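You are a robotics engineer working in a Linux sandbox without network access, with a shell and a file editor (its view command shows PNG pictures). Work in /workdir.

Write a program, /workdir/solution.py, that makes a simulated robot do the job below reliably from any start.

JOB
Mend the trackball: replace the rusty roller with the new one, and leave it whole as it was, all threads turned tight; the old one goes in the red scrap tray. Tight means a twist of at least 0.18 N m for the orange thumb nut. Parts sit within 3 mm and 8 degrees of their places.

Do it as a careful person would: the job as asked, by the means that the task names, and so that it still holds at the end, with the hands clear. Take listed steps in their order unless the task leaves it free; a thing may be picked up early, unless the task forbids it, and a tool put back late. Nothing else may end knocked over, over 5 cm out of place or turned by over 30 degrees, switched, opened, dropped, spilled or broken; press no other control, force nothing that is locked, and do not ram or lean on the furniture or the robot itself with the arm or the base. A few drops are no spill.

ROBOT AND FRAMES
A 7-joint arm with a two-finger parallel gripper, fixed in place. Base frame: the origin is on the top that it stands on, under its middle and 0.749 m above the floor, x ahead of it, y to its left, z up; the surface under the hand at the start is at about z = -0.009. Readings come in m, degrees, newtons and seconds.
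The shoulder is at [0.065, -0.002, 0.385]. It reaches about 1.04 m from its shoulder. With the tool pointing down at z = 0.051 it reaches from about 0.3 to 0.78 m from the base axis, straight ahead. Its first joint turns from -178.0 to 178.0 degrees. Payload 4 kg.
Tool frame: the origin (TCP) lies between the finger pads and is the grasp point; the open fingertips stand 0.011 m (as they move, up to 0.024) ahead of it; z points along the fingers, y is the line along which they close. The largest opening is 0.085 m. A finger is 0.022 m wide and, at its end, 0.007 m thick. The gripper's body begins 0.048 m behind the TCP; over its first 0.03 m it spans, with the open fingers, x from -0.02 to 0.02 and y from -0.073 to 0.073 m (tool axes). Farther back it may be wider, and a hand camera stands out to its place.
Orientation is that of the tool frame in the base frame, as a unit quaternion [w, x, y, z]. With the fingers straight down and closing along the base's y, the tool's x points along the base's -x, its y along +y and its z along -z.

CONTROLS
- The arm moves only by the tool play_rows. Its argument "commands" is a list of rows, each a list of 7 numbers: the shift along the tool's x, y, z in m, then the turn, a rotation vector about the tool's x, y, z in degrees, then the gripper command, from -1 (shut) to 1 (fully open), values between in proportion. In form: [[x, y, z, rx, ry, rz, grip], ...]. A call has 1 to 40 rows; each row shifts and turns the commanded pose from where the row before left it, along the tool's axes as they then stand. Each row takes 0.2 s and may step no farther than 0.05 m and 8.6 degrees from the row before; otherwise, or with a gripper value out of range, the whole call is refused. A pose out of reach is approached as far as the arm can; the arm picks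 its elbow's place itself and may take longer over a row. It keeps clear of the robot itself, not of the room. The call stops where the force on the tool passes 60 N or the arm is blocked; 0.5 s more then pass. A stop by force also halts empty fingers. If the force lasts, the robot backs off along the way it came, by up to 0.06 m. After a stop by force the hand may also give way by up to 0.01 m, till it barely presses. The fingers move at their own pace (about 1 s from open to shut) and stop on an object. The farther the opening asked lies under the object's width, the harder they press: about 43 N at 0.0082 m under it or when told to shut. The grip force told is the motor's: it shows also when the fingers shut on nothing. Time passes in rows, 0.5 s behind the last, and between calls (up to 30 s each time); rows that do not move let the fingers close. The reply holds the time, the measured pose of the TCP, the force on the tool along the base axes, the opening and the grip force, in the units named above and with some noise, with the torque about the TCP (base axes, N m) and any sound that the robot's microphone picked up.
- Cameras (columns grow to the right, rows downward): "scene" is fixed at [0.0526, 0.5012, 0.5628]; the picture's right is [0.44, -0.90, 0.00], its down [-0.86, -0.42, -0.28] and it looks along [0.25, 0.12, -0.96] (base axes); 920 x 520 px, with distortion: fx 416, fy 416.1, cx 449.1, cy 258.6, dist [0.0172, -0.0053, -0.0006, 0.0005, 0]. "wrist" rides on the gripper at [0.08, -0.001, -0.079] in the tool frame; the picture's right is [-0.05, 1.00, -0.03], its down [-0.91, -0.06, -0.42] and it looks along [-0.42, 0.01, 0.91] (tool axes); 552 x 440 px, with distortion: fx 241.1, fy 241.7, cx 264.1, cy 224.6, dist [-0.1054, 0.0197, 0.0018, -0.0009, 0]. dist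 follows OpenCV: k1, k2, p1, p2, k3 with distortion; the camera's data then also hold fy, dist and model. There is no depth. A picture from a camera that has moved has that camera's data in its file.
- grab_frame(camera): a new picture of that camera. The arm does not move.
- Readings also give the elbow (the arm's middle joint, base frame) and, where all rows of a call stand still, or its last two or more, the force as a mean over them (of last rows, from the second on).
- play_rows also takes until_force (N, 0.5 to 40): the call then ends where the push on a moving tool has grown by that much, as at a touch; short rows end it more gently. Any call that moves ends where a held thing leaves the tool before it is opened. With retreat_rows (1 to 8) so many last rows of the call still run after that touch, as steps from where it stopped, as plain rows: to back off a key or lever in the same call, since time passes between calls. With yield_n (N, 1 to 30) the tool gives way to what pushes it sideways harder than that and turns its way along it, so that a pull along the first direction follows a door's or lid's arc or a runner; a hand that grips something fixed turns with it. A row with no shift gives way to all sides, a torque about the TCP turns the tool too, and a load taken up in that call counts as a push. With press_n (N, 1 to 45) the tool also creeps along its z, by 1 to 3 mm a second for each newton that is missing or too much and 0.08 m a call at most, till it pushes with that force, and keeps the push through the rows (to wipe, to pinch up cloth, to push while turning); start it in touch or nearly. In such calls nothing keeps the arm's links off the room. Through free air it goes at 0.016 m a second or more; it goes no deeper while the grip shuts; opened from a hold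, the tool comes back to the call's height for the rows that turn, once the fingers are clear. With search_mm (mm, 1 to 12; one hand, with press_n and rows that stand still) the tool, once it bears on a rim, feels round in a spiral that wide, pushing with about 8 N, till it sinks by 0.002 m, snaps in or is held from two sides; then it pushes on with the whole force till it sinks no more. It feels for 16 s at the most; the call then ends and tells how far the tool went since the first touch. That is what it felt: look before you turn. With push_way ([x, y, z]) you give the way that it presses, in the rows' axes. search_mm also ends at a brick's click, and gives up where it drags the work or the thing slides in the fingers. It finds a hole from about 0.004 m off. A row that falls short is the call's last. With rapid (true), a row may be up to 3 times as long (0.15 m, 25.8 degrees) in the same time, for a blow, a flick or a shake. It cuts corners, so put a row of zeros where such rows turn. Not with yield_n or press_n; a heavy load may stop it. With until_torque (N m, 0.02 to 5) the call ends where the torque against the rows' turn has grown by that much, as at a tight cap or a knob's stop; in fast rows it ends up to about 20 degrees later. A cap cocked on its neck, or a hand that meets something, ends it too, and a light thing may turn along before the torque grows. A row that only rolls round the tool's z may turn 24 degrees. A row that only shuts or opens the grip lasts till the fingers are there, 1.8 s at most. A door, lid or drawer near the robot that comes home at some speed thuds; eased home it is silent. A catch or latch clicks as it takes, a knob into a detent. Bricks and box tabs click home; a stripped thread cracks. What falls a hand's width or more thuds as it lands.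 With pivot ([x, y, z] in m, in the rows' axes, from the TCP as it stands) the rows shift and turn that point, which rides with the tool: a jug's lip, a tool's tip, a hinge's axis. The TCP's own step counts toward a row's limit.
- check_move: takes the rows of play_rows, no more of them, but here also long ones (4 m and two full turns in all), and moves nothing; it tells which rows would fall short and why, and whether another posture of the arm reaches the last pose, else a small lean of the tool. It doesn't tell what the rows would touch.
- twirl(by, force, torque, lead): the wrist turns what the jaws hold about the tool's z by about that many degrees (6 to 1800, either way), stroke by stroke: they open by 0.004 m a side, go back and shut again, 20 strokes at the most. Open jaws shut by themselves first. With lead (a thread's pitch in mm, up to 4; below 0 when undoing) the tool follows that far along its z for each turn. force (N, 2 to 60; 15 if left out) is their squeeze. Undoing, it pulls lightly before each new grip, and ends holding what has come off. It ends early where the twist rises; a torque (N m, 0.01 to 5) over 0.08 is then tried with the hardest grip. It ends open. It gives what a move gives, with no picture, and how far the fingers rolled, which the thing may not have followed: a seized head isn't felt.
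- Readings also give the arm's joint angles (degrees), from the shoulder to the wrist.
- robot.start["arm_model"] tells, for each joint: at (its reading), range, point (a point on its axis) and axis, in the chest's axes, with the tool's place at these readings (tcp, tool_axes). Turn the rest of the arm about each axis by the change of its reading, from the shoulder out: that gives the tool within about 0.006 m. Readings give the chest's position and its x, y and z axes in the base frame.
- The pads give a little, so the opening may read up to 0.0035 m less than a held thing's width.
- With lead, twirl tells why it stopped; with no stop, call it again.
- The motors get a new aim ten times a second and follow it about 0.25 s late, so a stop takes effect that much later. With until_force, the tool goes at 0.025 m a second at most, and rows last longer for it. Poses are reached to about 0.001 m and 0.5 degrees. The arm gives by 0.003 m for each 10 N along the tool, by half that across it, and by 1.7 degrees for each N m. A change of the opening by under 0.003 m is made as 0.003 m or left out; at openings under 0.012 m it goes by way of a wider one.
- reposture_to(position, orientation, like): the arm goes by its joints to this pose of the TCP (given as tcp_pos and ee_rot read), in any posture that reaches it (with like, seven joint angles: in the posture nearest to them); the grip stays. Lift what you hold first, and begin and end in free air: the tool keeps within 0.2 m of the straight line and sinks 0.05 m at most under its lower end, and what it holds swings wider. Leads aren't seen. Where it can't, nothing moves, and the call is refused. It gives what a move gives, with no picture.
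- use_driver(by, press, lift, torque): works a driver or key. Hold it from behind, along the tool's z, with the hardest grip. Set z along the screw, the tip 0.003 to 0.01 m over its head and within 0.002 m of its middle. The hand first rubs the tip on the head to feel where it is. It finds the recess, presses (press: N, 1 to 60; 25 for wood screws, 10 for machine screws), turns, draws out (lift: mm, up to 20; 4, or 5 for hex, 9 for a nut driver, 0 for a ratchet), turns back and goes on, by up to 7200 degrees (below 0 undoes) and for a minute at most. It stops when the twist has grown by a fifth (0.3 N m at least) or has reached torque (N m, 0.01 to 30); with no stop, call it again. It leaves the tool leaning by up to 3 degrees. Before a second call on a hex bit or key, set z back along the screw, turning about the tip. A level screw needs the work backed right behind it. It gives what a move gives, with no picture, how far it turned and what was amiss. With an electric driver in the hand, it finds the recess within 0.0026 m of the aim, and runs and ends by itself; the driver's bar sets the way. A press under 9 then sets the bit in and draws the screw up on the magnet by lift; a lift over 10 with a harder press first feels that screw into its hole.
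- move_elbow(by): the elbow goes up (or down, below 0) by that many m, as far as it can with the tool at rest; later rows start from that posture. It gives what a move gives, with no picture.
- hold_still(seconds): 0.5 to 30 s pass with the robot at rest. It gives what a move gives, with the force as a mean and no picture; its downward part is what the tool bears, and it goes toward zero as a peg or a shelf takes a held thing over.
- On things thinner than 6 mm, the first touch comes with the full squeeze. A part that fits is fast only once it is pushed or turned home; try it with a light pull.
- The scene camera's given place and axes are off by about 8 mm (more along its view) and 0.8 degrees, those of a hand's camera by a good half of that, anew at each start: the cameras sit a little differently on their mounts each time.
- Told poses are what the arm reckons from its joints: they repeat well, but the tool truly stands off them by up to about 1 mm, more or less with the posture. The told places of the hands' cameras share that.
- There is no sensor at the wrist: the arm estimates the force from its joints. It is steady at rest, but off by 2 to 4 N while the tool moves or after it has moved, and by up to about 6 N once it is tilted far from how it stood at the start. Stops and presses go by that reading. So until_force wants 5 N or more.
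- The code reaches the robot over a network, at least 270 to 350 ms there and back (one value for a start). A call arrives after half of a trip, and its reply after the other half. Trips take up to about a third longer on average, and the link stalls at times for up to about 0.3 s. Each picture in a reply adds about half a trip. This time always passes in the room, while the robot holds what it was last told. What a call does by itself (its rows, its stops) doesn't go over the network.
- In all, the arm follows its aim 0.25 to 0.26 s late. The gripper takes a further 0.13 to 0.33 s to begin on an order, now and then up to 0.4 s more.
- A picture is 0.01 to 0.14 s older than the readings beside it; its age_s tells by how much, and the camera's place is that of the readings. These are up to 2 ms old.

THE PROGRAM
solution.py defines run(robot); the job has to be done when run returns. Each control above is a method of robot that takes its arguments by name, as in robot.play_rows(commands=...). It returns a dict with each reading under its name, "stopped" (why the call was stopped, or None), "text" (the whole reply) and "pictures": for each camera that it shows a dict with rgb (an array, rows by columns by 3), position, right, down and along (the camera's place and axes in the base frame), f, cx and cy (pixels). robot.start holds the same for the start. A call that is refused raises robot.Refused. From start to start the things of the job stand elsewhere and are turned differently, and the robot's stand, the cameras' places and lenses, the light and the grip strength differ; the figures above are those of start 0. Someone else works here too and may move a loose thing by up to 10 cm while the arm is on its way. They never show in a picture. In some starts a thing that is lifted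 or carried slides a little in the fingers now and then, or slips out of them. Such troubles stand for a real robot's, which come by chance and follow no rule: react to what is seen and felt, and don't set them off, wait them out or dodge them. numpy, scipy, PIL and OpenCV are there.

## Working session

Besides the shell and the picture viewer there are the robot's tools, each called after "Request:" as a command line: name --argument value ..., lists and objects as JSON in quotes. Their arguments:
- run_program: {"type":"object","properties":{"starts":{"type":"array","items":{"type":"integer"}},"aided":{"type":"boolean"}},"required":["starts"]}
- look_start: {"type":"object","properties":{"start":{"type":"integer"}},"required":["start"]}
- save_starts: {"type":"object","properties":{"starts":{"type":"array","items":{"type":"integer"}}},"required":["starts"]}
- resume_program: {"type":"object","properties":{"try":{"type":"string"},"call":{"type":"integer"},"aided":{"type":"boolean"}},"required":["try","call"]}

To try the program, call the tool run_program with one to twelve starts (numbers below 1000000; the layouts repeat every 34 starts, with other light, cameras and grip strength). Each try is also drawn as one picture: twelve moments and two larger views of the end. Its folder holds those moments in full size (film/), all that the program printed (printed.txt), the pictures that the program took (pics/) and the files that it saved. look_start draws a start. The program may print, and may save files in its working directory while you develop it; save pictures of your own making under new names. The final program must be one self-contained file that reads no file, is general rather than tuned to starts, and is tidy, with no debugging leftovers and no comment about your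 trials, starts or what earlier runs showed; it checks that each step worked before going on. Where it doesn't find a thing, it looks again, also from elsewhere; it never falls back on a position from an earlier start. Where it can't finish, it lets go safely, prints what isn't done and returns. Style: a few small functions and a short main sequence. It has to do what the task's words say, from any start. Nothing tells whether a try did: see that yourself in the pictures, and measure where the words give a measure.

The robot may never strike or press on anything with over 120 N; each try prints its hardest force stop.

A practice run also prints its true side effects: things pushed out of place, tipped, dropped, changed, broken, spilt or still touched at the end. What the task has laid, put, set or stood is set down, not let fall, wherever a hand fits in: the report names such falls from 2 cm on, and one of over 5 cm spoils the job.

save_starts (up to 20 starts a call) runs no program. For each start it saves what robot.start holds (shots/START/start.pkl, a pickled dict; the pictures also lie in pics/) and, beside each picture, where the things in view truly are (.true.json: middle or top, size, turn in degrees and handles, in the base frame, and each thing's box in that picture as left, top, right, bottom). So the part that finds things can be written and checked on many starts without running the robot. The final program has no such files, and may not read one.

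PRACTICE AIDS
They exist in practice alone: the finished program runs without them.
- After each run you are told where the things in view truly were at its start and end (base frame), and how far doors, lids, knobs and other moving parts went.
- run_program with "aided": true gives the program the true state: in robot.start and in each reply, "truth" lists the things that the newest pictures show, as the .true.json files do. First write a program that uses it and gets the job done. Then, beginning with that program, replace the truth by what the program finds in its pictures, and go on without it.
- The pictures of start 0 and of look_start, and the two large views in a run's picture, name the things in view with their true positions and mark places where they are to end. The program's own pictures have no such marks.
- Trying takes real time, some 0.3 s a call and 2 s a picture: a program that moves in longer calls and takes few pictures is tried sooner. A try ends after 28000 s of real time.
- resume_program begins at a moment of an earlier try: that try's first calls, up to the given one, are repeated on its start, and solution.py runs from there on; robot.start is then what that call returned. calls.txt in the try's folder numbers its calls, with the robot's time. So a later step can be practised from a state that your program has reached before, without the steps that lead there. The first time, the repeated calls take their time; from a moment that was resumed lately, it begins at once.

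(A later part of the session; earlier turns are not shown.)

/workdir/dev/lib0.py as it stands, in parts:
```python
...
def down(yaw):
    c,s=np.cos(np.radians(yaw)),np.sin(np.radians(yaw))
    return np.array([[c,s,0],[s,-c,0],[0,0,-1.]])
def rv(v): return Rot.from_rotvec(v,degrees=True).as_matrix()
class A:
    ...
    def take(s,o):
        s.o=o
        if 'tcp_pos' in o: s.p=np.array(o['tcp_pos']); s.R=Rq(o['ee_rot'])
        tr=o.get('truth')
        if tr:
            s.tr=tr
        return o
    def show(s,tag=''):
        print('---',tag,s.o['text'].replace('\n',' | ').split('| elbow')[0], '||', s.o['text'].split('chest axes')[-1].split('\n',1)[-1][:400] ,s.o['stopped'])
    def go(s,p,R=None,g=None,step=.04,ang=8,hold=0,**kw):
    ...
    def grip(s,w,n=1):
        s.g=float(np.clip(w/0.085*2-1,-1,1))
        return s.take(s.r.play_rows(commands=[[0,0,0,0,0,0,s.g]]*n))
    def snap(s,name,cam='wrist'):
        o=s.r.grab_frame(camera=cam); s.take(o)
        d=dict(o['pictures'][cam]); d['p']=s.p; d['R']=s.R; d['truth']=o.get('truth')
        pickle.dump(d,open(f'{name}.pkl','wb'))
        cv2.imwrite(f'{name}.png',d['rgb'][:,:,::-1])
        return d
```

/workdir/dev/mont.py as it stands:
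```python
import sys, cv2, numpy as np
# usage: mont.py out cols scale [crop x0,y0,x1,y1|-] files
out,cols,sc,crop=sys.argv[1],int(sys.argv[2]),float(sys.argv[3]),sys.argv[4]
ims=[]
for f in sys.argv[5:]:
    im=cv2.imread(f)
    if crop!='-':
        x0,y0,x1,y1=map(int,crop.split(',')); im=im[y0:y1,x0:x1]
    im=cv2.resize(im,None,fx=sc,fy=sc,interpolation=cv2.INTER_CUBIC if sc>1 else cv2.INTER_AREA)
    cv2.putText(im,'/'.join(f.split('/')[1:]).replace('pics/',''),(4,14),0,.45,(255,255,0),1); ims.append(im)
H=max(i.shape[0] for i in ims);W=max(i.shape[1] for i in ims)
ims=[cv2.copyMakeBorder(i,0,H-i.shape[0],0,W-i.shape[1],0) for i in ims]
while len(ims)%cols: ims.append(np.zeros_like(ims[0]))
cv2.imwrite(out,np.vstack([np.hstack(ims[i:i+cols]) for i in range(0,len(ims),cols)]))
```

View /workdir/dev/m.png

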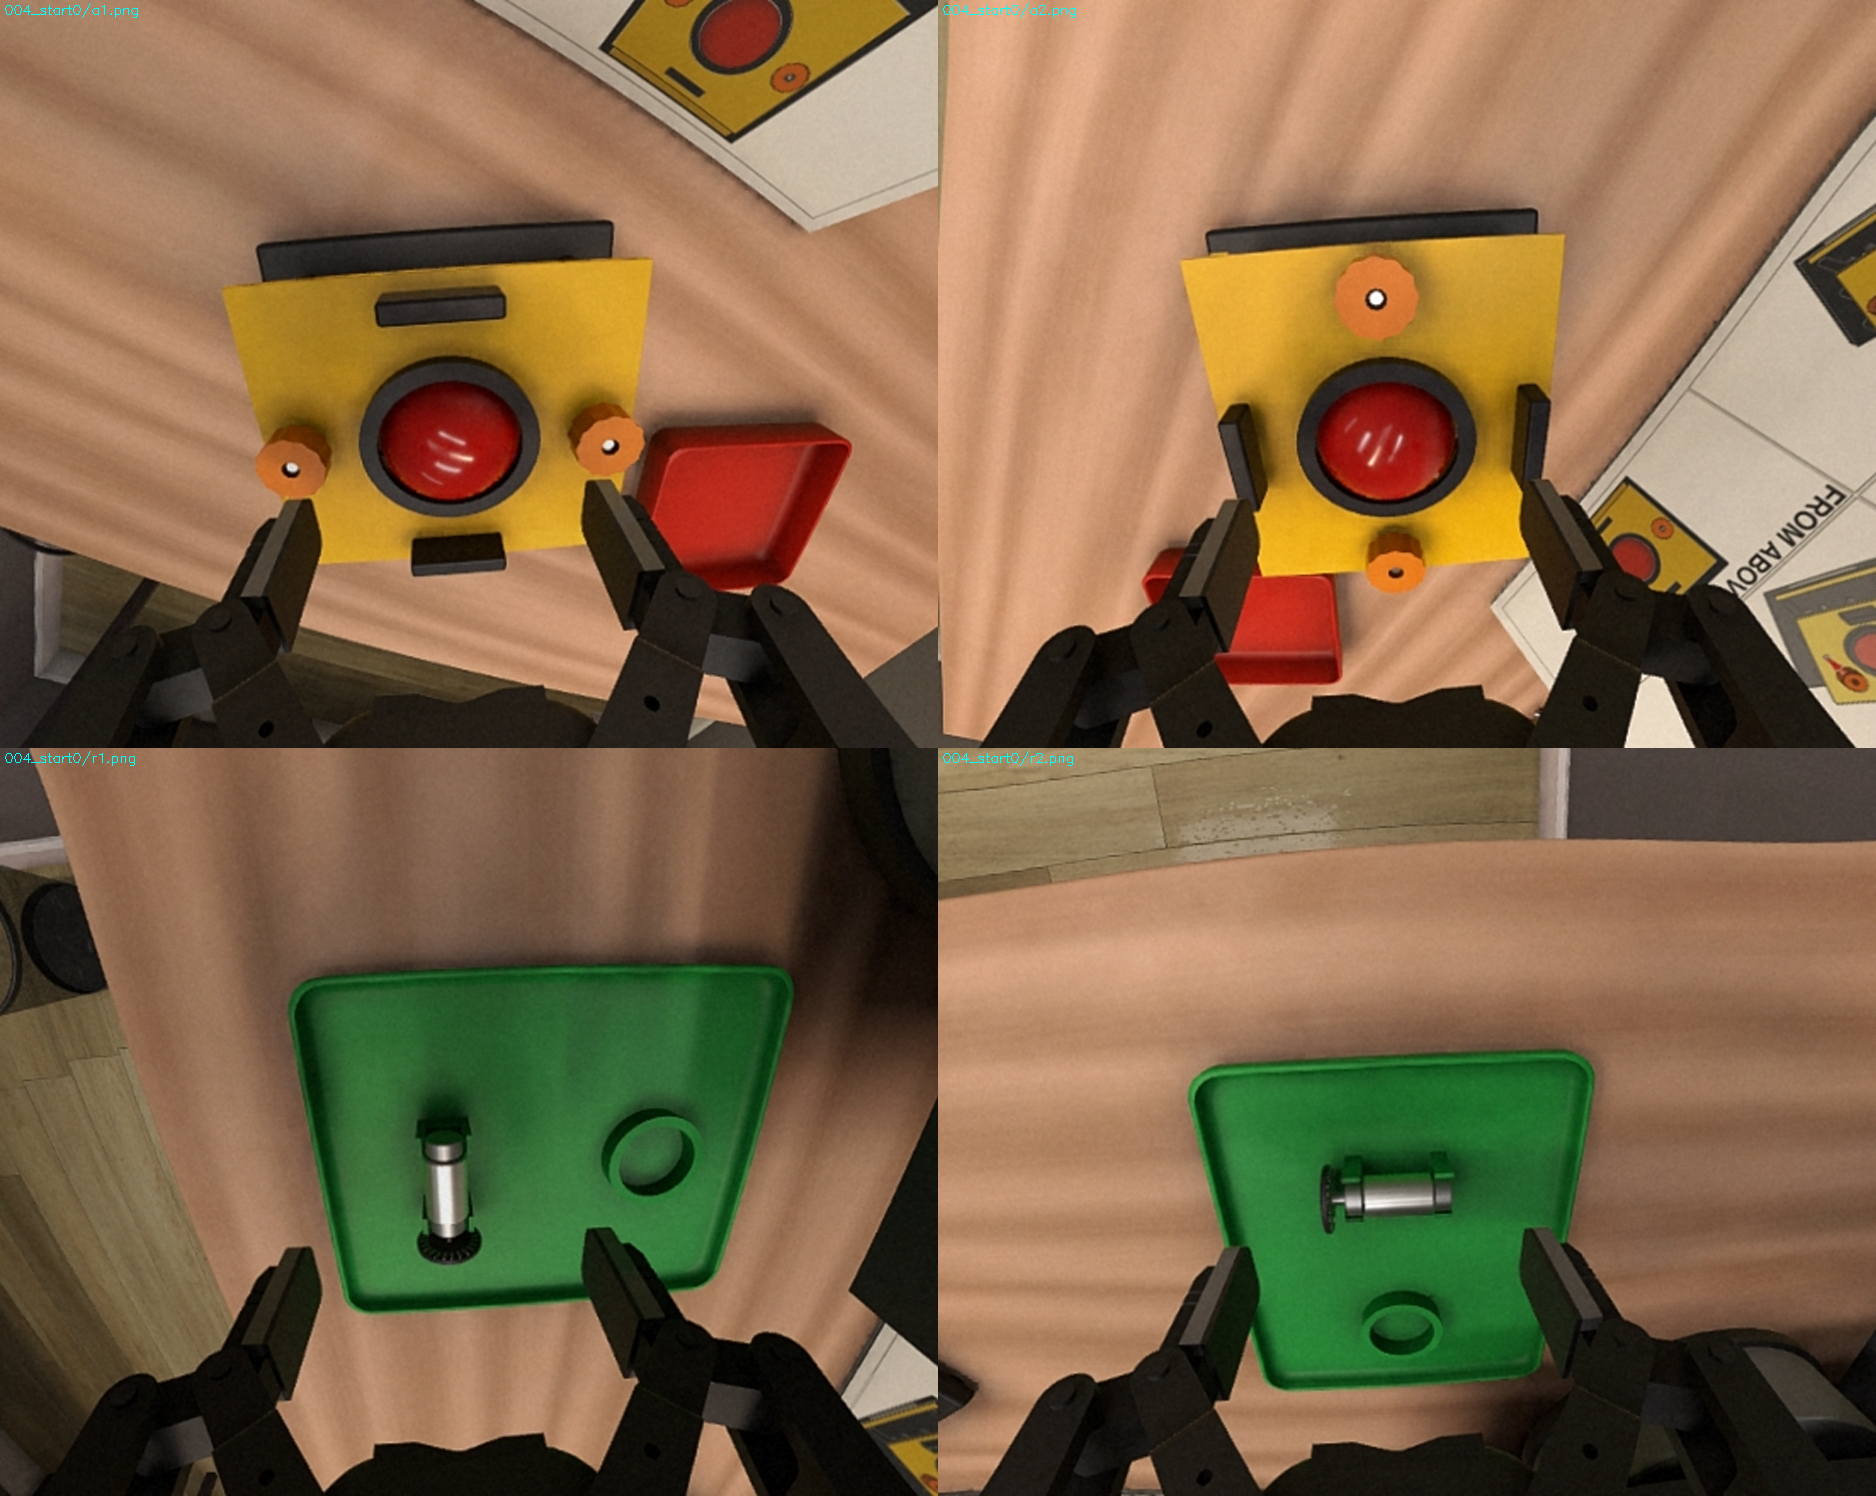

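```bash
cd /workdir; cat dev/lib0.py > solution.py; cat >> solution.py <<'E'
def run(robot):
    a=A(robot)
    T={t['name']:t for t in a.tr}
    c=np.array(T['trackball base']['centre']); yaw=T['trackball base']['yaw']
    a.go([.15,.5,.25],down(90)); a.go([.15,.5,.25],down(0))
    for i,(y,z,x) in enumerate([(.40,.2,-.11),(.52,.2,-.11),(.63,.2,-.11),(.58,.13,-.06),(.42,.13,-.06)]):
        a.go([x+.0,y,z+.0],rv([0,28,0])@down(0)); a.show(); a.snap(f'l{i}')
    a.go([.15,.5,.25],down(30))
    u=np.array([np.cos(np.radians(30)),np.sin(np.radians(30)),0])
    a.go(c+u*.13+[0,0,.12],down(30))
    a.go(c+u*.13+[0,0,.04],down(30)@rv([0,-35,0])); a.show(); a.snap('side')
    a.go([.154,.54,.16],down(30))
    a.grip(.045)
    a.go([.154,.54,.10],down(30)); a.snap('n0')
    a.go([.154,.54,.083],down(30),until_force=8); a.show(); a.snap('n1')
    a.grip(.0); a.show(); a.snap('n2')
    a.take(robot.twirl(by=-360,force=30,lead=-1.0)); print(a.o['text']); a.snap('n3')
E
```

```text
(no output)
```

Request:
run_program --starts '[0]' --aided true

```text
start 0: the program ran to its end; ended at 66 s after 26 calls; force stops 0; side effects: the hand isn't clear of tb base; picture: runs/005_start0/film.png
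truly, at the start (base frame, m): trackball base middle [0.123, 0.592, 0.03], turned 120.0 degrees; new roller middle [0.247, 0.204, 0.012], turned 89.0 degrees; red ball middle [0.123, 0.592, 0.047], turned 120.0 degrees; trackball cover middle [0.123, 0.592, 0.062], turned 120.0 degrees; orange thumb nut middle [0.154, 0.54, 0.064], turned 120.0 degrees; orange thumb nut middle [0.092, 0.645, 0.064], turned 120.0 degrees; rusty roller middle [0.148, 0.612, 0.024], turned 120.0 degrees; scrap top [0.125, 0.804, -0.005], turned 117.0 degrees; spares tray middle [0.205, 0.2, 0.002], turned 89.0 degrees; trackball leaflet middle [-0.131, 0.516, 0.123], turned 91.0 degrees
truly, at the end (base frame, m): trackball base middle [0.123, 0.592, 0.03], turned 120.0 degrees; new roller middle [0.247, 0.204, 0.012], turned 89.0 degrees; red ball middle [0.123, 0.592, 0.047], turned 120.0 degrees; trackball cover middle [0.123, 0.592, 0.062], turned 120.0 degrees; orange thumb nut middle [0.154, 0.54, 0.065], turned 120.0 degrees; orange thumb nut middle [0.092, 0.645, 0.064], turned 120.0 degrees; scrap top [0.125, 0.804, -0.005], turned 117.0 degrees; trackball leaflet middle [-0.131, 0.516, 0.123], turned 91.0 degrees; red scrap tray middle [0.125, 0.804, 0.005], turned 117.0 degrees; spares tray middle [0.205, 0.2, 0.002], turned 89.0 degrees; orange lead plug middle [-0.194, 0.807, -0.003], turned 91.0 degrees
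0, 0.0, 0.0], [0.0, 1.0, 0.0], [0.0, 0.0, 1.0]] None
---  t: 13.5 | tcp_pos: [-0.1089, 0.6291, 0.2008] | ee_rot: [-0.003, 0.97, -0.002, -0.243] | wrist_force: [0.3, 0.9, 1.6] | wrist_torque: [-0.13, -0.07, 0.0] | gripper_width: 0.0853 | grasp_force: 0.2 | joint angles: [96.7, 56.1, 10.7, 61.9, -40.6, 67.6, -73.2]  || : [[1.0, 0.0, 0.0], [0.0, 1.0, 0.0], [0.0, 0.0, 1.0]] None
---  t: 15.8 | tcp_pos: [-0.0608, 0.5809, 0.1312] | ee_rot: [-0.002, 0.971, 0.002, -0.239] | wrist_force: [0.3, 0.9, 1.1] | wrist_torque: [-0.09, 0.08, -0.04] | gripper_width: 0.0853 | grasp_force: 0.0 | joint angles: [92.6, 56.3, 9.5, 76.8, -43.6, 57.4, -59.4]  || : [[1.0, -0.0001, 0.0], [0.0001, 1.0, 0.0], [0.0, 0.0, 1.0]] None
---  t: 18.1 | tcp_pos: [-0.0594, 0.4199, 0.1308] | ee_rot: [0.001, 0.97, -0.001, -0.242] | wrist_force: [0.2, 0.9, 0.5] | wrist_torque: [-0.25, 0.04, 0.07] | gripper_width: 0.0853 | grasp_force: 0.0 | joint angles: [87.9, 43.5, 2.4, 112.1, -51.9, 38.9, -41.0]  || : [[1.0, 0.0, 0.0], [0.0, 1.0, 0.0], [0.0, 0.0, 1.0]] None
---  t: 24.8 | tcp_pos: [0.2356, 0.6561, 0.1165] | ee_rot: [0.032, 0.959, 0.255, -0.117] | wrist_force: [1.4, 0.3, 0.6] | wrist_torque: [-0.03, 0.22, -0.09] | gripper_width: 0.0853 | grasp_force: 0.3 | joint angles: [71.0, 86.4, 14.3, 2.0, -23.5, 102.2, -41.8]  || : [[1.0, 0.0, 0.0], [0.0, 1.0, 0.0], [0.0, 0.0, 1.0]] None
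---  t: 34.4 | tcp_pos: [0.1541, 0.5395, 0.085] | ee_rot: [-0.002, 0.967, 0.256, 0.002] | wrist_force: [0.5, -1.2, 5.4] | wrist_torque: [0.22, 0.14, 0.05] | gripper_width: 0.0452 | grasp_force: 0.4 | joint angles: [89.5, 54.6, 16.6, 85.7, -20.1, 42.3, -34.9]  || : [[1.0, 0.0, 0.0], [0.0, 1.0, 0.0001], [0.0, -0.0001, 1.0]] None
---  t: 36.7 | tcp_pos: [0.1544, 0.5395, 0.0846] | ee_rot: [-0.001, 0.967, 0.256, 0.002] | wrist_force: [0.2, -0.4, 3.9] | mean force: [0.15, -0.52, 3.76] | wrist_torque: [-0.11, 0.11, -0.15] | gripper_width: 0.0264 | grasp_force: 42.9 | joint angles: [89.5, 54.7, 16.6, 85.5, -20.0, 42.5, -35.0]  || : [[1.0, 0.0, 0.0], [0.0, 1.0, 0.0001], [0.0, -0.0001, 1.0]] None
t: 65.5
tcp_pos: [0.1534, 0.5393, 0.0864]
ee_rot: [0.001, -0.255, 0.967, 0.002]
wrist_force: [2.2, -0.6, -0.5]
mean force: [2.15, -0.62, -0.44]
wrist_torque: [0.05, 0.35, -0.12]
gripper_width: 0.0392
grasp_force: 0.0
joint angles: [62.1, 59.3, -32.9, 84.3, 39.1, 47.9, 100.8]
elbow: [0.2342, 0.3151, 0.6029]
chest position: [-0.0, -0.0001, 0.3848]
chest axes: [[1.0, 0.0, 0.0], [0.0, 1.0, 0.0], [0.0, 0.0, 1.0]]
fingers rolled: -360.0
strokes: 3
```

```bash
cd /workdir; R=runs/005_start0; python3 dev/mont.py dev/m.png 2 1.7 - $R/l0.png $R/l1.png $R/l2.png $R/l4.png; python3 -c "
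import cv2
cv2.imwrite('dev/m.png',cv2.imread('dev/m.png')[::-1,::-1])";  python3 dev/mont.py dev/m2.png 3 1.1 - $R/side.png $R/n?.png $R/l3.png; cat $R/calls.txt
```

```text
1 3.1 s play_rows
2 6.3 s play_rows
3 9.3 s play_rows
4 9.6 s grab_frame
5 11.4 s play_rows
6 11.8 s grab_frame
7 13.5 s play_rows
8 13.8 s grab_frame
9 15.8 s play_rows
10 16.1 s grab_frame
11 18.1 s play_rows
12 18.4 s grab_frame
13 20.8 s play_rows
14 22.8 s play_rows
15 24.8 s play_rows
16 25.1 s grab_frame
17 28.6 s play_rows
18 31.2 s play_rows
19 32.4 s play_rows
20 32.8 s grab_frame
21 34.4 s play_rows
22 34.8 s grab_frame
23 36.7 s play_rows
24 37.0 s grab_frame
25 65.5 s twirl
26 65.9 s grab_frame
```

View /workdir/dev/m.png

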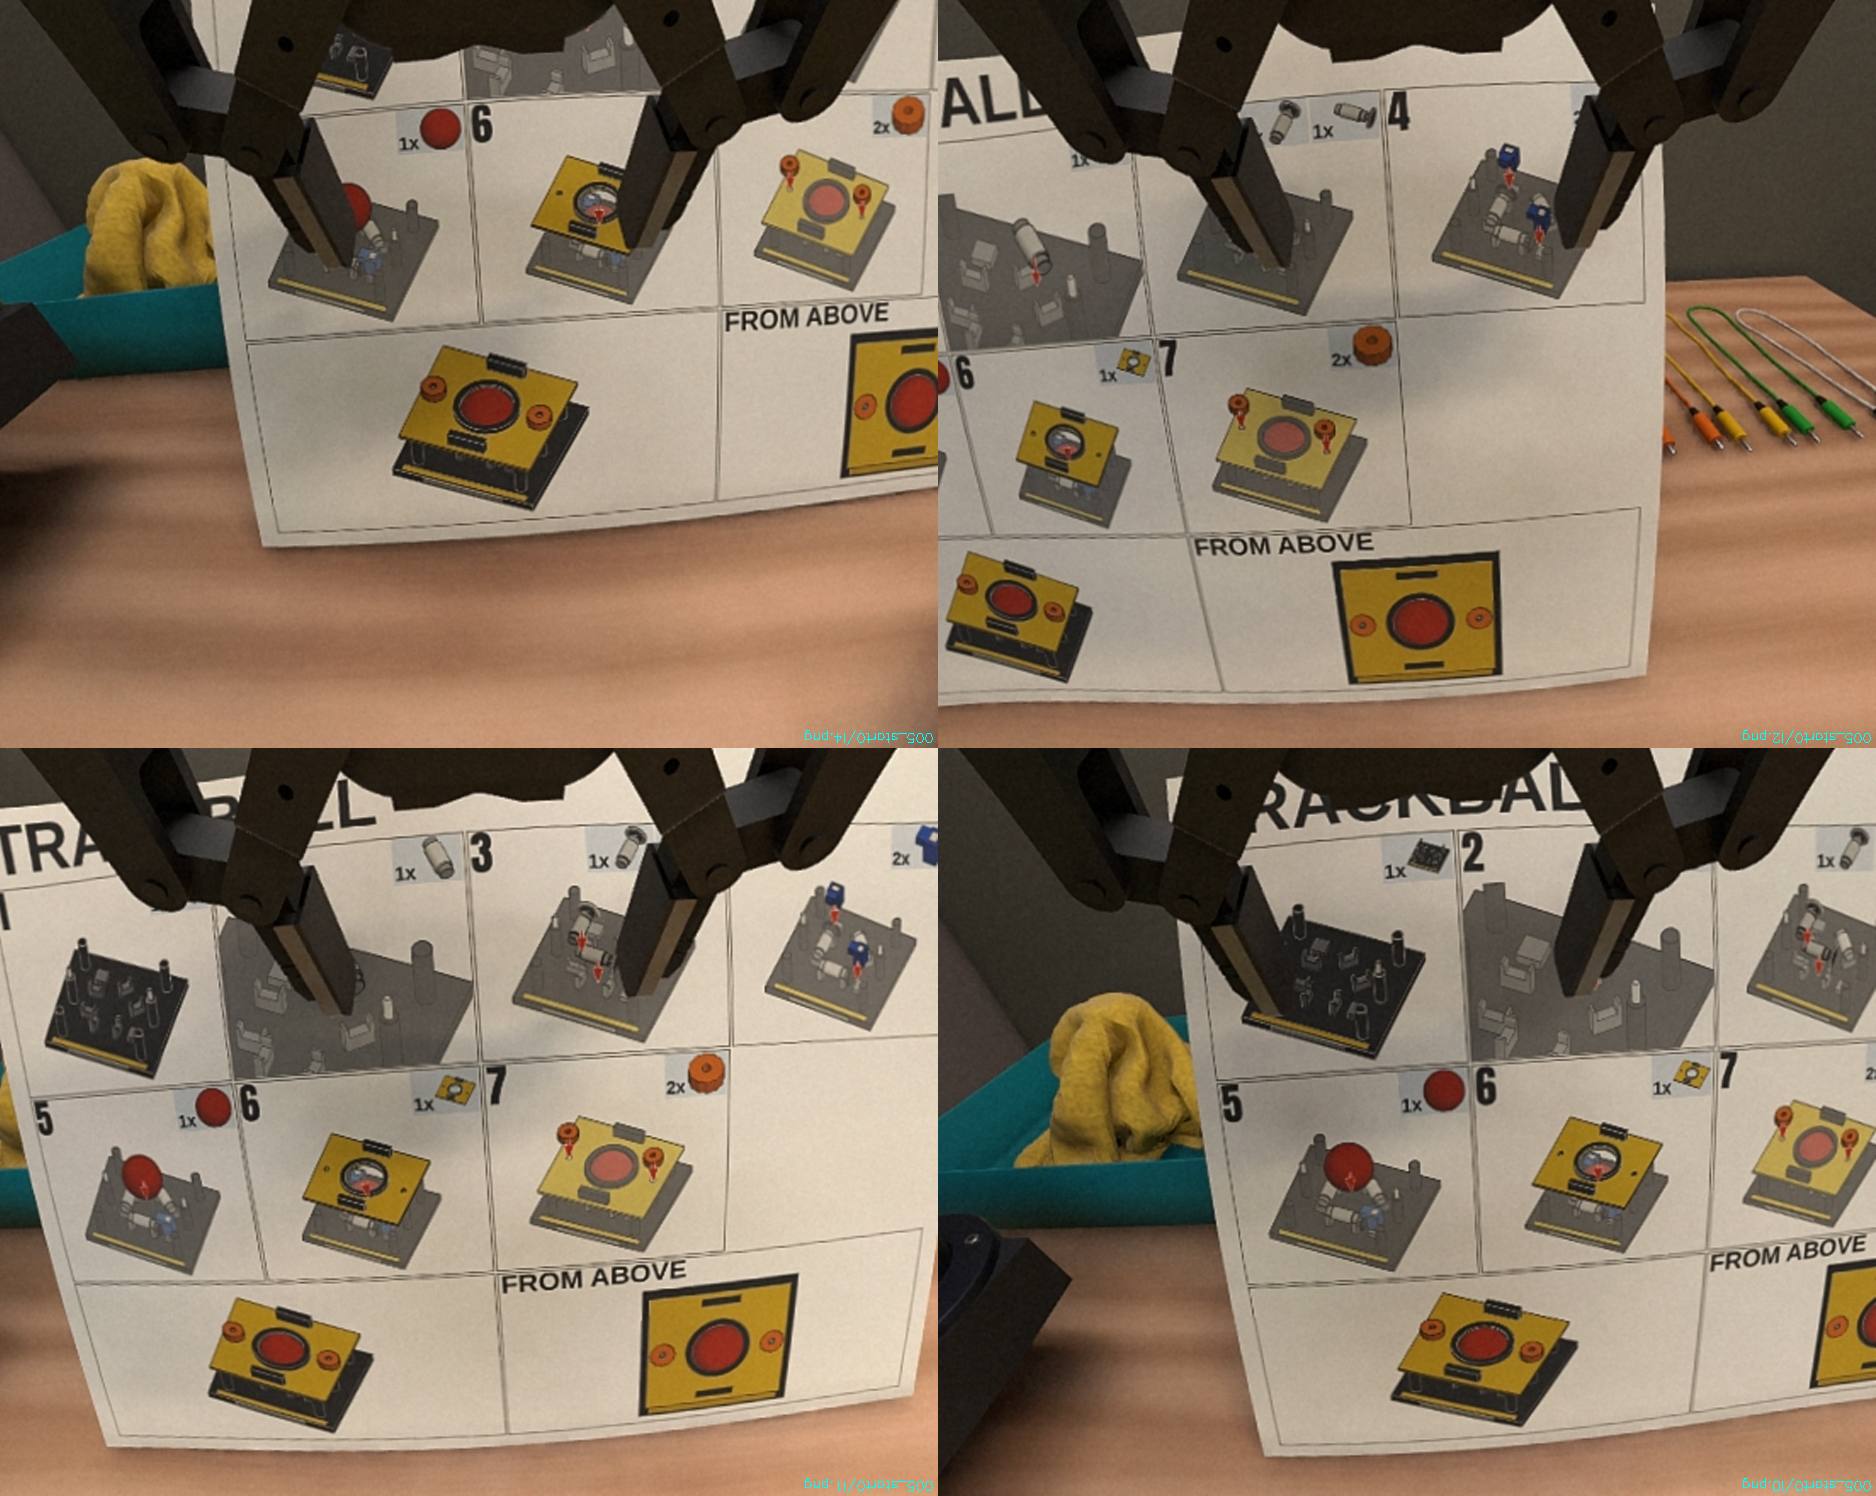

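View /workdir/dev/m2.png

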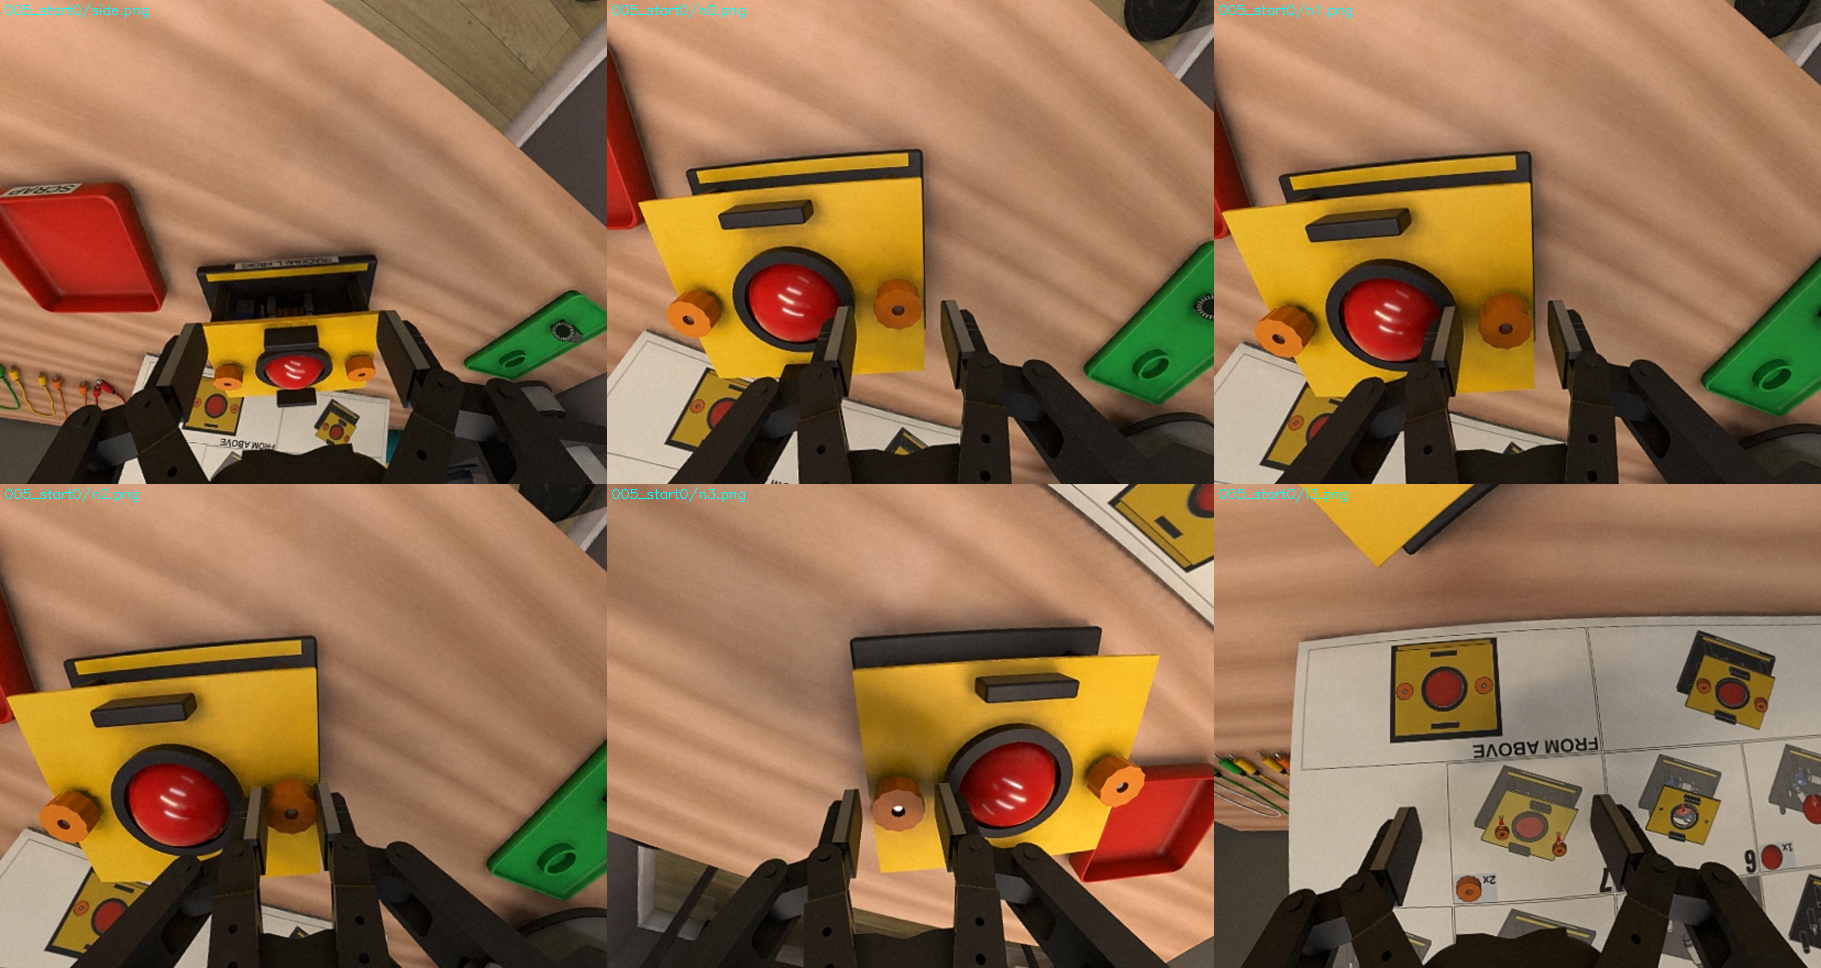

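```bash
cd /workdir; cat >> dev/lib0.py <<'E'
def tr(a,*names):
    for t in a.tr:
        if not names or any(n in t['name'] for n in names): print('   T',t)
E
python3 - <<'E'
import re
s=open('/workdir/dev/lib0.py').read()
i=s.index("        print('---'"); j=s.index("    def go(")
s=s[:i]+"        print('---',tag,' | '.join(l for l in s.o['text'].split('\\n') if not l.startswith(('chest','elbow','ee_rot','joints allow'))),s.o['stopped'])\n"+s[j:]
open('/workdir/dev/lib0.py','w').write(s)
E
cat dev/lib0.py > solution.py; cat >> solution.py <<'E'
def run(robot):
    a=A(robot)
    a.take(robot.twirl(by=-1800,force=20,lead=-1.0)); a.show(); print(a.o.keys()); a.snap('n3'); tr(a,'nut')
E
```

```text
(no output)
```

Request:
resume_program --try "runs/005_start0" --call 25 --aided true

```text
start 0: the program ran to its end; ended at 139 s after 2 calls; force stops 0; side effects: the hand isn't clear of tb cover; tb nut0 was turned back after it was tightened; picture: runs/006_start0/film.png
truly, at the start (base frame, m): trackball base middle [0.123, 0.592, 0.03], turned 120.0 degrees; new roller middle [0.247, 0.204, 0.012], turned 89.0 degrees; red ball middle [0.123, 0.592, 0.047], turned 120.0 degrees; trackball cover middle [0.123, 0.592, 0.062], turned 120.0 degrees; orange thumb nut middle [0.154, 0.54, 0.064], turned 120.0 degrees; orange thumb nut middle [0.092, 0.645, 0.064], turned 120.0 degrees; rusty roller middle [0.148, 0.612, 0.024], turned 120.0 degrees; scrap top [0.125, 0.804, -0.005], turned 117.0 degrees; spares tray middle [0.205, 0.2, 0.002], turned 89.0 degrees; trackball leaflet middle [-0.131, 0.516, 0.123], turned 91.0 degrees
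truly, at the end (base frame, m): trackball base middle [0.123, 0.592, 0.03], turned 120.0 degrees; new roller middle [0.247, 0.204, 0.012], turned 89.0 degrees; red ball middle [0.123, 0.592, 0.047], turned 120.0 degrees; trackball cover middle [0.123, 0.592, 0.062], turned 120.0 degrees; orange thumb nut middle [0.154, 0.54, 0.067], turned -170.0 degrees; orange thumb nut middle [0.092, 0.645, 0.064], turned 120.0 degrees; rusty roller middle [0.148, 0.612, 0.024], turned 120.0 degrees; scrap top [0.125, 0.804, -0.005], turned 117.0 degrees; trackball leaflet middle [-0.131, 0.516, 0.123], turned 91.0 degrees; red scrap tray middle [0.125, 0.804, 0.005], turned 117.0 degrees; spares tray middle [0.205, 0.2, 0.002], turned 89.0 degrees; orange lead plug middle [-0.194, 0.807, -0.003], turned 91.0 degrees
---  t: 138.2 | tcp_pos: [0.1541, 0.5387, 0.0885] | wrist_force: [0.6, -0.7, -0.2] | mean force: [0.66, -0.66, -0.23] | wrist_torque: [0.08, 0.14, -0.11] | gripper_width: 0.0392 | grasp_force: 0.2 | joint angles: [53.3, 66.9, -52.3, 83.4, 57.1, 58.8, 160.9] | fingers rolled: -790.0 | strokes: 5 None
dict_keys(['stopped', 'text', 't', 'tcp_pos', 'ee_rot', 'wrist_force', 'mean force', 'wrist_torque', 'gripper_width', 'grasp_force', 'joint angles', 'elbow', 'chest position', 'chest axes', 'fingers rolled', 'strokes', 'truth', 'pictures'])
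   T {'name': 'orange thumb nut', 'centre': [0.154, 0.54, 0.067], 'size': [0.026, 0.026, 0.016], 'yaw': -170.0, 'tilt': 0, 'foot_top_z': [0.059, 0.075]}
   T {'name': 'orange thumb nut', 'centre': [0.092, 0.645, 0.064], 'size': [0.026, 0.026, 0.016], 'yaw': 120.0, 'tilt': 0, 'foot_top_z': [0.056, 0.072]}
```

```bash
cd /workdir; cat dev/lib0.py > solution.py; cat >> solution.py <<'E'
def run(robot):
    a=A(robot)
    for i in range(5):
        a.take(robot.twirl(by=-1800,force=20,lead=-1.0)); a.show(); a.snap(f'n{i}'); tr(a,'nut')
        if a.tr and [t for t in a.tr if 'nut' in t['name']][0]['centre'][2]>.0765: break
        if 'off' in a.o['text']: break
E
sed -i 's/o=s.r.grab_frame(camera=cam); s.take(o)/o=s.r.grab_frame(camera=cam); s.tr=o.get("truth")/' dev/lib0.py solution.py
```

```text
(no output)
```

Request:
resume_program --try "runs/006_start0" --call 26 --aided true

```text
start 0: the program ran to its end; ended at 230 s after 4 calls; force stops 0; side effects: tb nut0 is still touched; picture: runs/007_start0/film.png
truly, at the start (base frame, m): trackball base middle [0.123, 0.592, 0.03], turned 120.0 degrees; new roller middle [0.247, 0.204, 0.012], turned 89.0 degrees; red ball middle [0.123, 0.592, 0.047], turned 120.0 degrees; trackball cover middle [0.123, 0.592, 0.062], turned 120.0 degrees; orange thumb nut middle [0.154, 0.54, 0.064], turned 120.0 degrees; orange thumb nut middle [0.092, 0.645, 0.064], turned 120.0 degrees; rusty roller middle [0.148, 0.612, 0.024], turned 120.0 degrees; scrap top [0.125, 0.804, -0.005], turned 117.0 degrees; spares tray middle [0.205, 0.2, 0.002], turned 89.0 degrees; trackball leaflet middle [-0.131, 0.516, 0.123], turned 91.0 degrees
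truly, at the end (base frame, m): trackball base middle [0.123, 0.592, 0.03], turned 120.0 degrees; new roller middle [0.247, 0.204, 0.012], turned 89.0 degrees; red ball middle [0.123, 0.592, 0.047], turned 120.0 degrees; trackball cover middle [0.123, 0.592, 0.062], turned 120.0 degrees; orange thumb nut middle [0.154, 0.539, 0.075], turned 9.0 degrees; orange thumb nut middle [0.092, 0.645, 0.064], turned 120.0 degrees; rusty roller middle [0.148, 0.612, 0.024], turned 120.0 degrees; scrap top [0.125, 0.804, -0.005], turned 117.0 degrees; trackball leaflet middle [-0.131, 0.516, 0.123], turned 91.0 degrees; red scrap tray middle [0.125, 0.804, 0.005], turned 117.0 degrees; spares tray middle [0.205, 0.2, 0.002], turned 89.0 degrees; orange lead plug middle [-0.194, 0.807, -0.003], turned 91.0 degrees
---  t: 209.4 | tcp_pos: [0.1538, 0.5388, 0.0903] | wrist_force: [1.1, -0.4, 0.1] | mean force: [1.07, -0.45, 0.11] | wrist_torque: [0.08, 0.19, -0.03] | gripper_width: 0.0392 | grasp_force: 0.2 | joint angles: [53.6, 66.7, -52.5, 83.7, 58.1, 59.1, 159.7] | fingers rolled: -720.0 | strokes: 5 None
   T {'name': 'orange thumb nut', 'centre': [0.154, 0.54, 0.069], 'size': [0.026, 0.026, 0.016], 'yaw': -171.0, 'tilt': 0, 'foot_top_z': [0.061, 0.077]}
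   T {'name': 'orange thumb nut', 'centre': [0.092, 0.645, 0.064], 'size': [0.026, 0.026, 0.016], 'yaw': 120.0, 'tilt': 0, 'foot_top_z': [0.056, 0.072]}
---  t: 229.6 | tcp_pos: [0.1535, 0.5391, 0.0959] | wrist_force: [0.0, 0.1, -2.5] | wrist_torque: [0.13, 0.09, -0.11] | gripper_width: 0.0264 | grasp_force: 42.6 | joint angles: [53.4, 66.2, -52.9, 83.8, 57.8, 59.5, 159.8] | fingers rolled: -180.0 | strokes: 2 | stopped: it has come off its thread and is still held it has come off its thread and is still held
   T {'name': 'orange thumb nut', 'centre': [0.154, 0.539, 0.075], 'size': [0.026, 0.026, 0.016], 'yaw': 9.0, 'tilt': 0, 'foot_top_z': [0.067, 0.083]}
   T {'name': 'orange thumb nut', 'centre': [0.092, 0.645, 0.064], 'size': [0.026, 0.026, 0.016], 'yaw': 120.0, 'tilt': 0, 'foot_top_z': [0.056, 0.072]}
```

```bash
cd /workdir; cat runs/006_start0/calls.txt | tail -4;  cat runs/007_start0/calls.txt | tail; cat runs/007_start0/printed.txt
```

```text
24 37.0 s grab_frame
25 65.5 s twirl
26 138.2 s twirl
27 138.5 s grab_frame
21 34.4 s play_rows
22 34.8 s grab_frame
23 36.7 s play_rows
24 37.0 s grab_frame
25 65.5 s twirl
26 138.2 s twirl
27 209.4 s twirl
28 209.7 s grab_frame
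29 229.6 s twirl
30 229.9 s grab_frame
---  t: 209.4 | tcp_pos: [0.1538, 0.5388, 0.0903] | wrist_force: [1.1, -0.4, 0.1] | mean force: [1.07, -0.45, 0.11] | wrist_torque: [0.08, 0.19, -0.03] | gripper_width: 0.0392 | grasp_force: 0.2 | joint angles: [53.6, 66.7, -52.5, 83.7, 58.1, 59.1, 159.7] | fingers rolled: -720.0 | strokes: 5 None
   T {'name': 'orange thumb nut', 'centre': [0.154, 0.54, 0.069], 'size': [0.026, 0.026, 0.016], 'yaw': -171.0, 'tilt': 0, 'foot_top_z': [0.061, 0.077]}
   T {'name': 'orange thumb nut', 'centre': [0.092, 0.645, 0.064], 'size': [0.026, 0.026, 0.016], 'yaw': 120.0, 'tilt': 0, 'foot_top_z': [0.056, 0.072]}
---  t: 229.6 | tcp_pos: [0.1535, 0.5391, 0.0959] | wrist_force: [0.0, 0.1, -2.5] | wrist_torque: [0.13, 0.09, -0.11] | gripper_width: 0.0264 | grasp_force: 42.6 | joint angles: [53.4, 66.2, -52.9, 83.8, 57.8, 59.5, 159.8] | fingers rolled: -180.0 | strokes: 2 | stopped: it has come off its thread and is still held it has come off its thread and is still held
   T {'name': 'orange thumb nut', 'centre': [0.154, 0.539, 0.075], 'size': [0.026, 0.026, 0.016], 'yaw': 9.0, 'tilt': 0, 'foot_top_z': [0.067, 0.083]}
   T {'name': 'orange thumb nut', 'centre': [0.092, 0.645, 0.064], 'size': [0.026, 0.026, 0.016], 'yaw': 120.0, 'tilt': 0, 'foot_top_z': [0.056, 0.072]}
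```

```bash
cd /workdir; cat >> dev/lib0.py <<'E'
def yawof(a): return np.degrees(np.arctan2(a.R[1,0],a.R[0,0]))
def roll(a,deg,**kw):
    n=int(np.ceil(abs(deg)/23.9))
    return a.take(a.r.play_rows(commands=[[0,0,0,0,0,deg/n,a.g]]*n,**kw))
E
cat dev/lib0.py > solution.py; cat >> solution.py <<'E'
def run(robot):
    a=A(robot); a.g=-1
    a.go(a.p+[0,0,.02]); a.snap('c0')
    roll(a,170); a.show('roll')
    a.go([.154,.54,.105],down(120)); a.snap('c1')
    a.go([.154,.54,.12],down(120))
    a.go([.24,.50,.12],down(90))
    a.go([.24,.50,.03],down(90)); a.show()
    a.go([.24,.50,.01],down(90),step=.002,until_force=6); a.show('set'); a.snap('c2'); tr(a,'nut')
    a.grip(.04)
    a.go([.24,.50,.12],down(90))
    a.go([.092,.645,.12],down(30))
    a.grip(.036)
    a.go([.092,.645,.09],down(30)); a.show()
    a.go([.092,.645,.07],down(30),step=.002,until_force=6); a.show('touch cover')
    a.go([.092,.645,.095],down(30))
    a.go([.092,.645,.095],down(-60))
    a.go([.092,.645,.07],down(-60),step=.002,until_force=6); a.show('touch bezel')
    z=a.p[2]+.003
    for i in range(9):
        a.go([.092,.645,z],down(-50)); a.show('at')
        a.grip(0); a.show('grip')
        roll(a,-260); a.show('rolled'); z+=.0007
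        a.go(a.p+[0,0,.003],hold=2); a.show('pull')
        a.snap(f'u{i}'); tr(a,'nut')
        if a.o['wrist_force'][2]>-4 and i>5: break
        a.go(a.p-[0,0,.001])
        a.grip(.036)
        roll(a,260)
    a.go(a.p+[0,0,.02],until_force=10); a.show('lift');a.snap('u');tr(a,'nut')
E
```

```text
(no output)
```

Request:
resume_program --try "runs/007_start0" --call 29 --aided true

```text
start 0: the program ran to its end; ended at 389 s after 82 calls; force stops 0; side effects: tb nut1 is still touched; picture: runs/008_start0/film.png
truly, at the start (base frame, m): trackball base middle [0.123, 0.592, 0.03], turned 120.0 degrees; new roller middle [0.247, 0.204, 0.012], turned 89.0 degrees; red ball middle [0.123, 0.592, 0.047], turned 120.0 degrees; trackball cover middle [0.123, 0.592, 0.062], turned 120.0 degrees; orange thumb nut middle [0.154, 0.54, 0.064], turned 120.0 degrees; orange thumb nut middle [0.092, 0.645, 0.064], turned 120.0 degrees; rusty roller middle [0.148, 0.612, 0.024], turned 120.0 degrees; scrap top [0.125, 0.804, -0.005], turned 117.0 degrees; spares tray middle [0.205, 0.2, 0.002], turned 89.0 degrees; trackball leaflet middle [-0.131, 0.516, 0.123], turned 91.0 degrees
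truly, at the end (base frame, m): trackball base middle [0.123, 0.592, 0.03], turned 120.0 degrees; new roller middle [0.247, 0.204, 0.012], turned 89.0 degrees; red ball middle [0.123, 0.592, 0.047], turned 120.0 degrees; trackball cover middle [0.123, 0.591, 0.062], turned 120.0 degrees; orange thumb nut middle [0.241, 0.501, -0.001], turned 179.0 degrees; orange thumb nut middle [0.092, 0.645, 0.092], turned 37.0 degrees; scrap top [0.125, 0.804, -0.005], turned 117.0 degrees; red scrap tray middle [0.125, 0.804, 0.005], turned 117.0 degrees; trackball leaflet middle [-0.131, 0.516, 0.123], turned 91.0 degrees; orange lead plug middle [-0.194, 0.807, -0.003], turned 91.0 degrees; orange lead plug middle [-0.195, 0.847, -0.003], turned 91.0 degrees; yellow lead plug middle [-0.193, 0.869, -0.004], turned 91.0 degrees; yellow lead plug middle [-0.193, 0.909, -0.004], turned 91.0 degrees; green lead plug middle [-0.193, 0.931, -0.004], turned 91.0 degrees; green lead plug middle [-0.194, 0.971, -0.004], turned 91.0 degrees
h: 0.0256 | grasp_force: 42.9 | joint angles: [71.0, 71.9, -44.0, 56.9, 46.5, 66.1, 99.8] None
--- pull t: 369.4 | tcp_pos: [0.0917, 0.6447, 0.0873] | wrist_force: [-1.9, -2.0, -5.6] | mean force: [-1.67, -1.82, -5.28] | wrist_torque: [0.27, 0.21, -0.08] | gripper_width: 0.0256 | grasp_force: 43.1 | joint angles: [71.0, 71.9, -43.9, 56.9, 46.3, 66.1, 99.7] None
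   T {'name': 'orange thumb nut', 'centre': [0.241, 0.501, -0.001], 'size': [0.026, 0.026, 0.016], 'yaw': 179.0, 'tilt': 0, 'foot_top_z': [-0.009, 0.007]}
   T {'name': 'orange thumb nut', 'centre': [0.092, 0.645, 0.069], 'size': [0.026, 0.026, 0.016], 'yaw': 136.0, 'tilt': 0, 'foot_top_z': [0.061, 0.077]}
--- at t: 378.5 | tcp_pos: [0.0924, 0.6455, 0.0874] | wrist_force: [0.9, -0.5, 0.1] | wrist_torque: [0.04, 0.26, -0.09] | gripper_width: 0.0364 | grasp_force: 0.1 | joint angles: [104.4, 69.7, 44.5, 59.4, -46.2, 66.2, -112.9] None
--- grip t: 380.1 | tcp_pos: [0.0919, 0.6451, 0.0878] | wrist_force: [1.0, 0.5, 0.3] | mean force: [0.85, 0.09, 0.1] | wrist_torque: [0.06, 0.21, -0.08] | gripper_width: 0.026 | grasp_force: 42.8 | joint angles: [104.5, 69.6, 44.5, 59.6, -46.1, 66.1, -112.9] None
--- rolled t: 384.9 | tcp_pos: [0.0918, 0.6447, 0.0882] | wrist_force: [-0.3, -0.8, 1.5] | wrist_torque: [0.15, -0.06, 0.0] | gripper_width: 0.026 | grasp_force: 42.6 | joint angles: [70.3, 72.3, -45.8, 57.1, 48.0, 66.5, 99.4] None
--- pull t: 386.3 | tcp_pos: [0.092, 0.6447, 0.09] | wrist_force: [0.6, 0.1, -1.6] | mean force: [0.54, 0.23, -1.55] | wrist_torque: [0.08, 0.05, -0.1] | gripper_width: 0.026 | grasp_force: 42.8 | joint angles: [70.2, 72.1, -45.8, 57.2, 47.9, 66.6, 99.2] None
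   T {'name': 'orange thumb nut', 'centre': [0.241, 0.501, -0.001], 'size': [0.026, 0.026, 0.016], 'yaw': 179.0, 'tilt': 0, 'foot_top_z': [-0.009, 0.007]}
   T {'name': 'orange thumb nut', 'centre': [0.092, 0.645, 0.072], 'size': [0.026, 0.026, 0.016], 'yaw': 37.0, 'tilt': 1, 'foot_top_z': [0.064, 0.08]}
--- lift t: 388.4 | tcp_pos: [0.092, 0.6443, 0.1102] | wrist_force: [1.5, 0.6, -2.0] | wrist_torque: [-0.13, 0.15, -0.18] | gripper_width: 0.026 | grasp_force: 42.6 | joint angles: [70.1, 70.4, -46.3, 57.0, 47.0, 68.3, 99.6] None
   T {'name': 'orange thumb nut', 'centre': [0.241, 0.501, -0.001], 'size': [0.026, 0.026, 0.016], 'yaw': 179.0, 'tilt': 0, 'foot_top_z': [-0.009, 0.007]}
   T {'name': 'orange thumb nut', 'centre': [0.092, 0.645, 0.092], 'size': [0.026, 0.026, 0.016], 'yaw': 37.0, 'tilt': 1, 'foot_top_z': [0.084, 0.1]}
```

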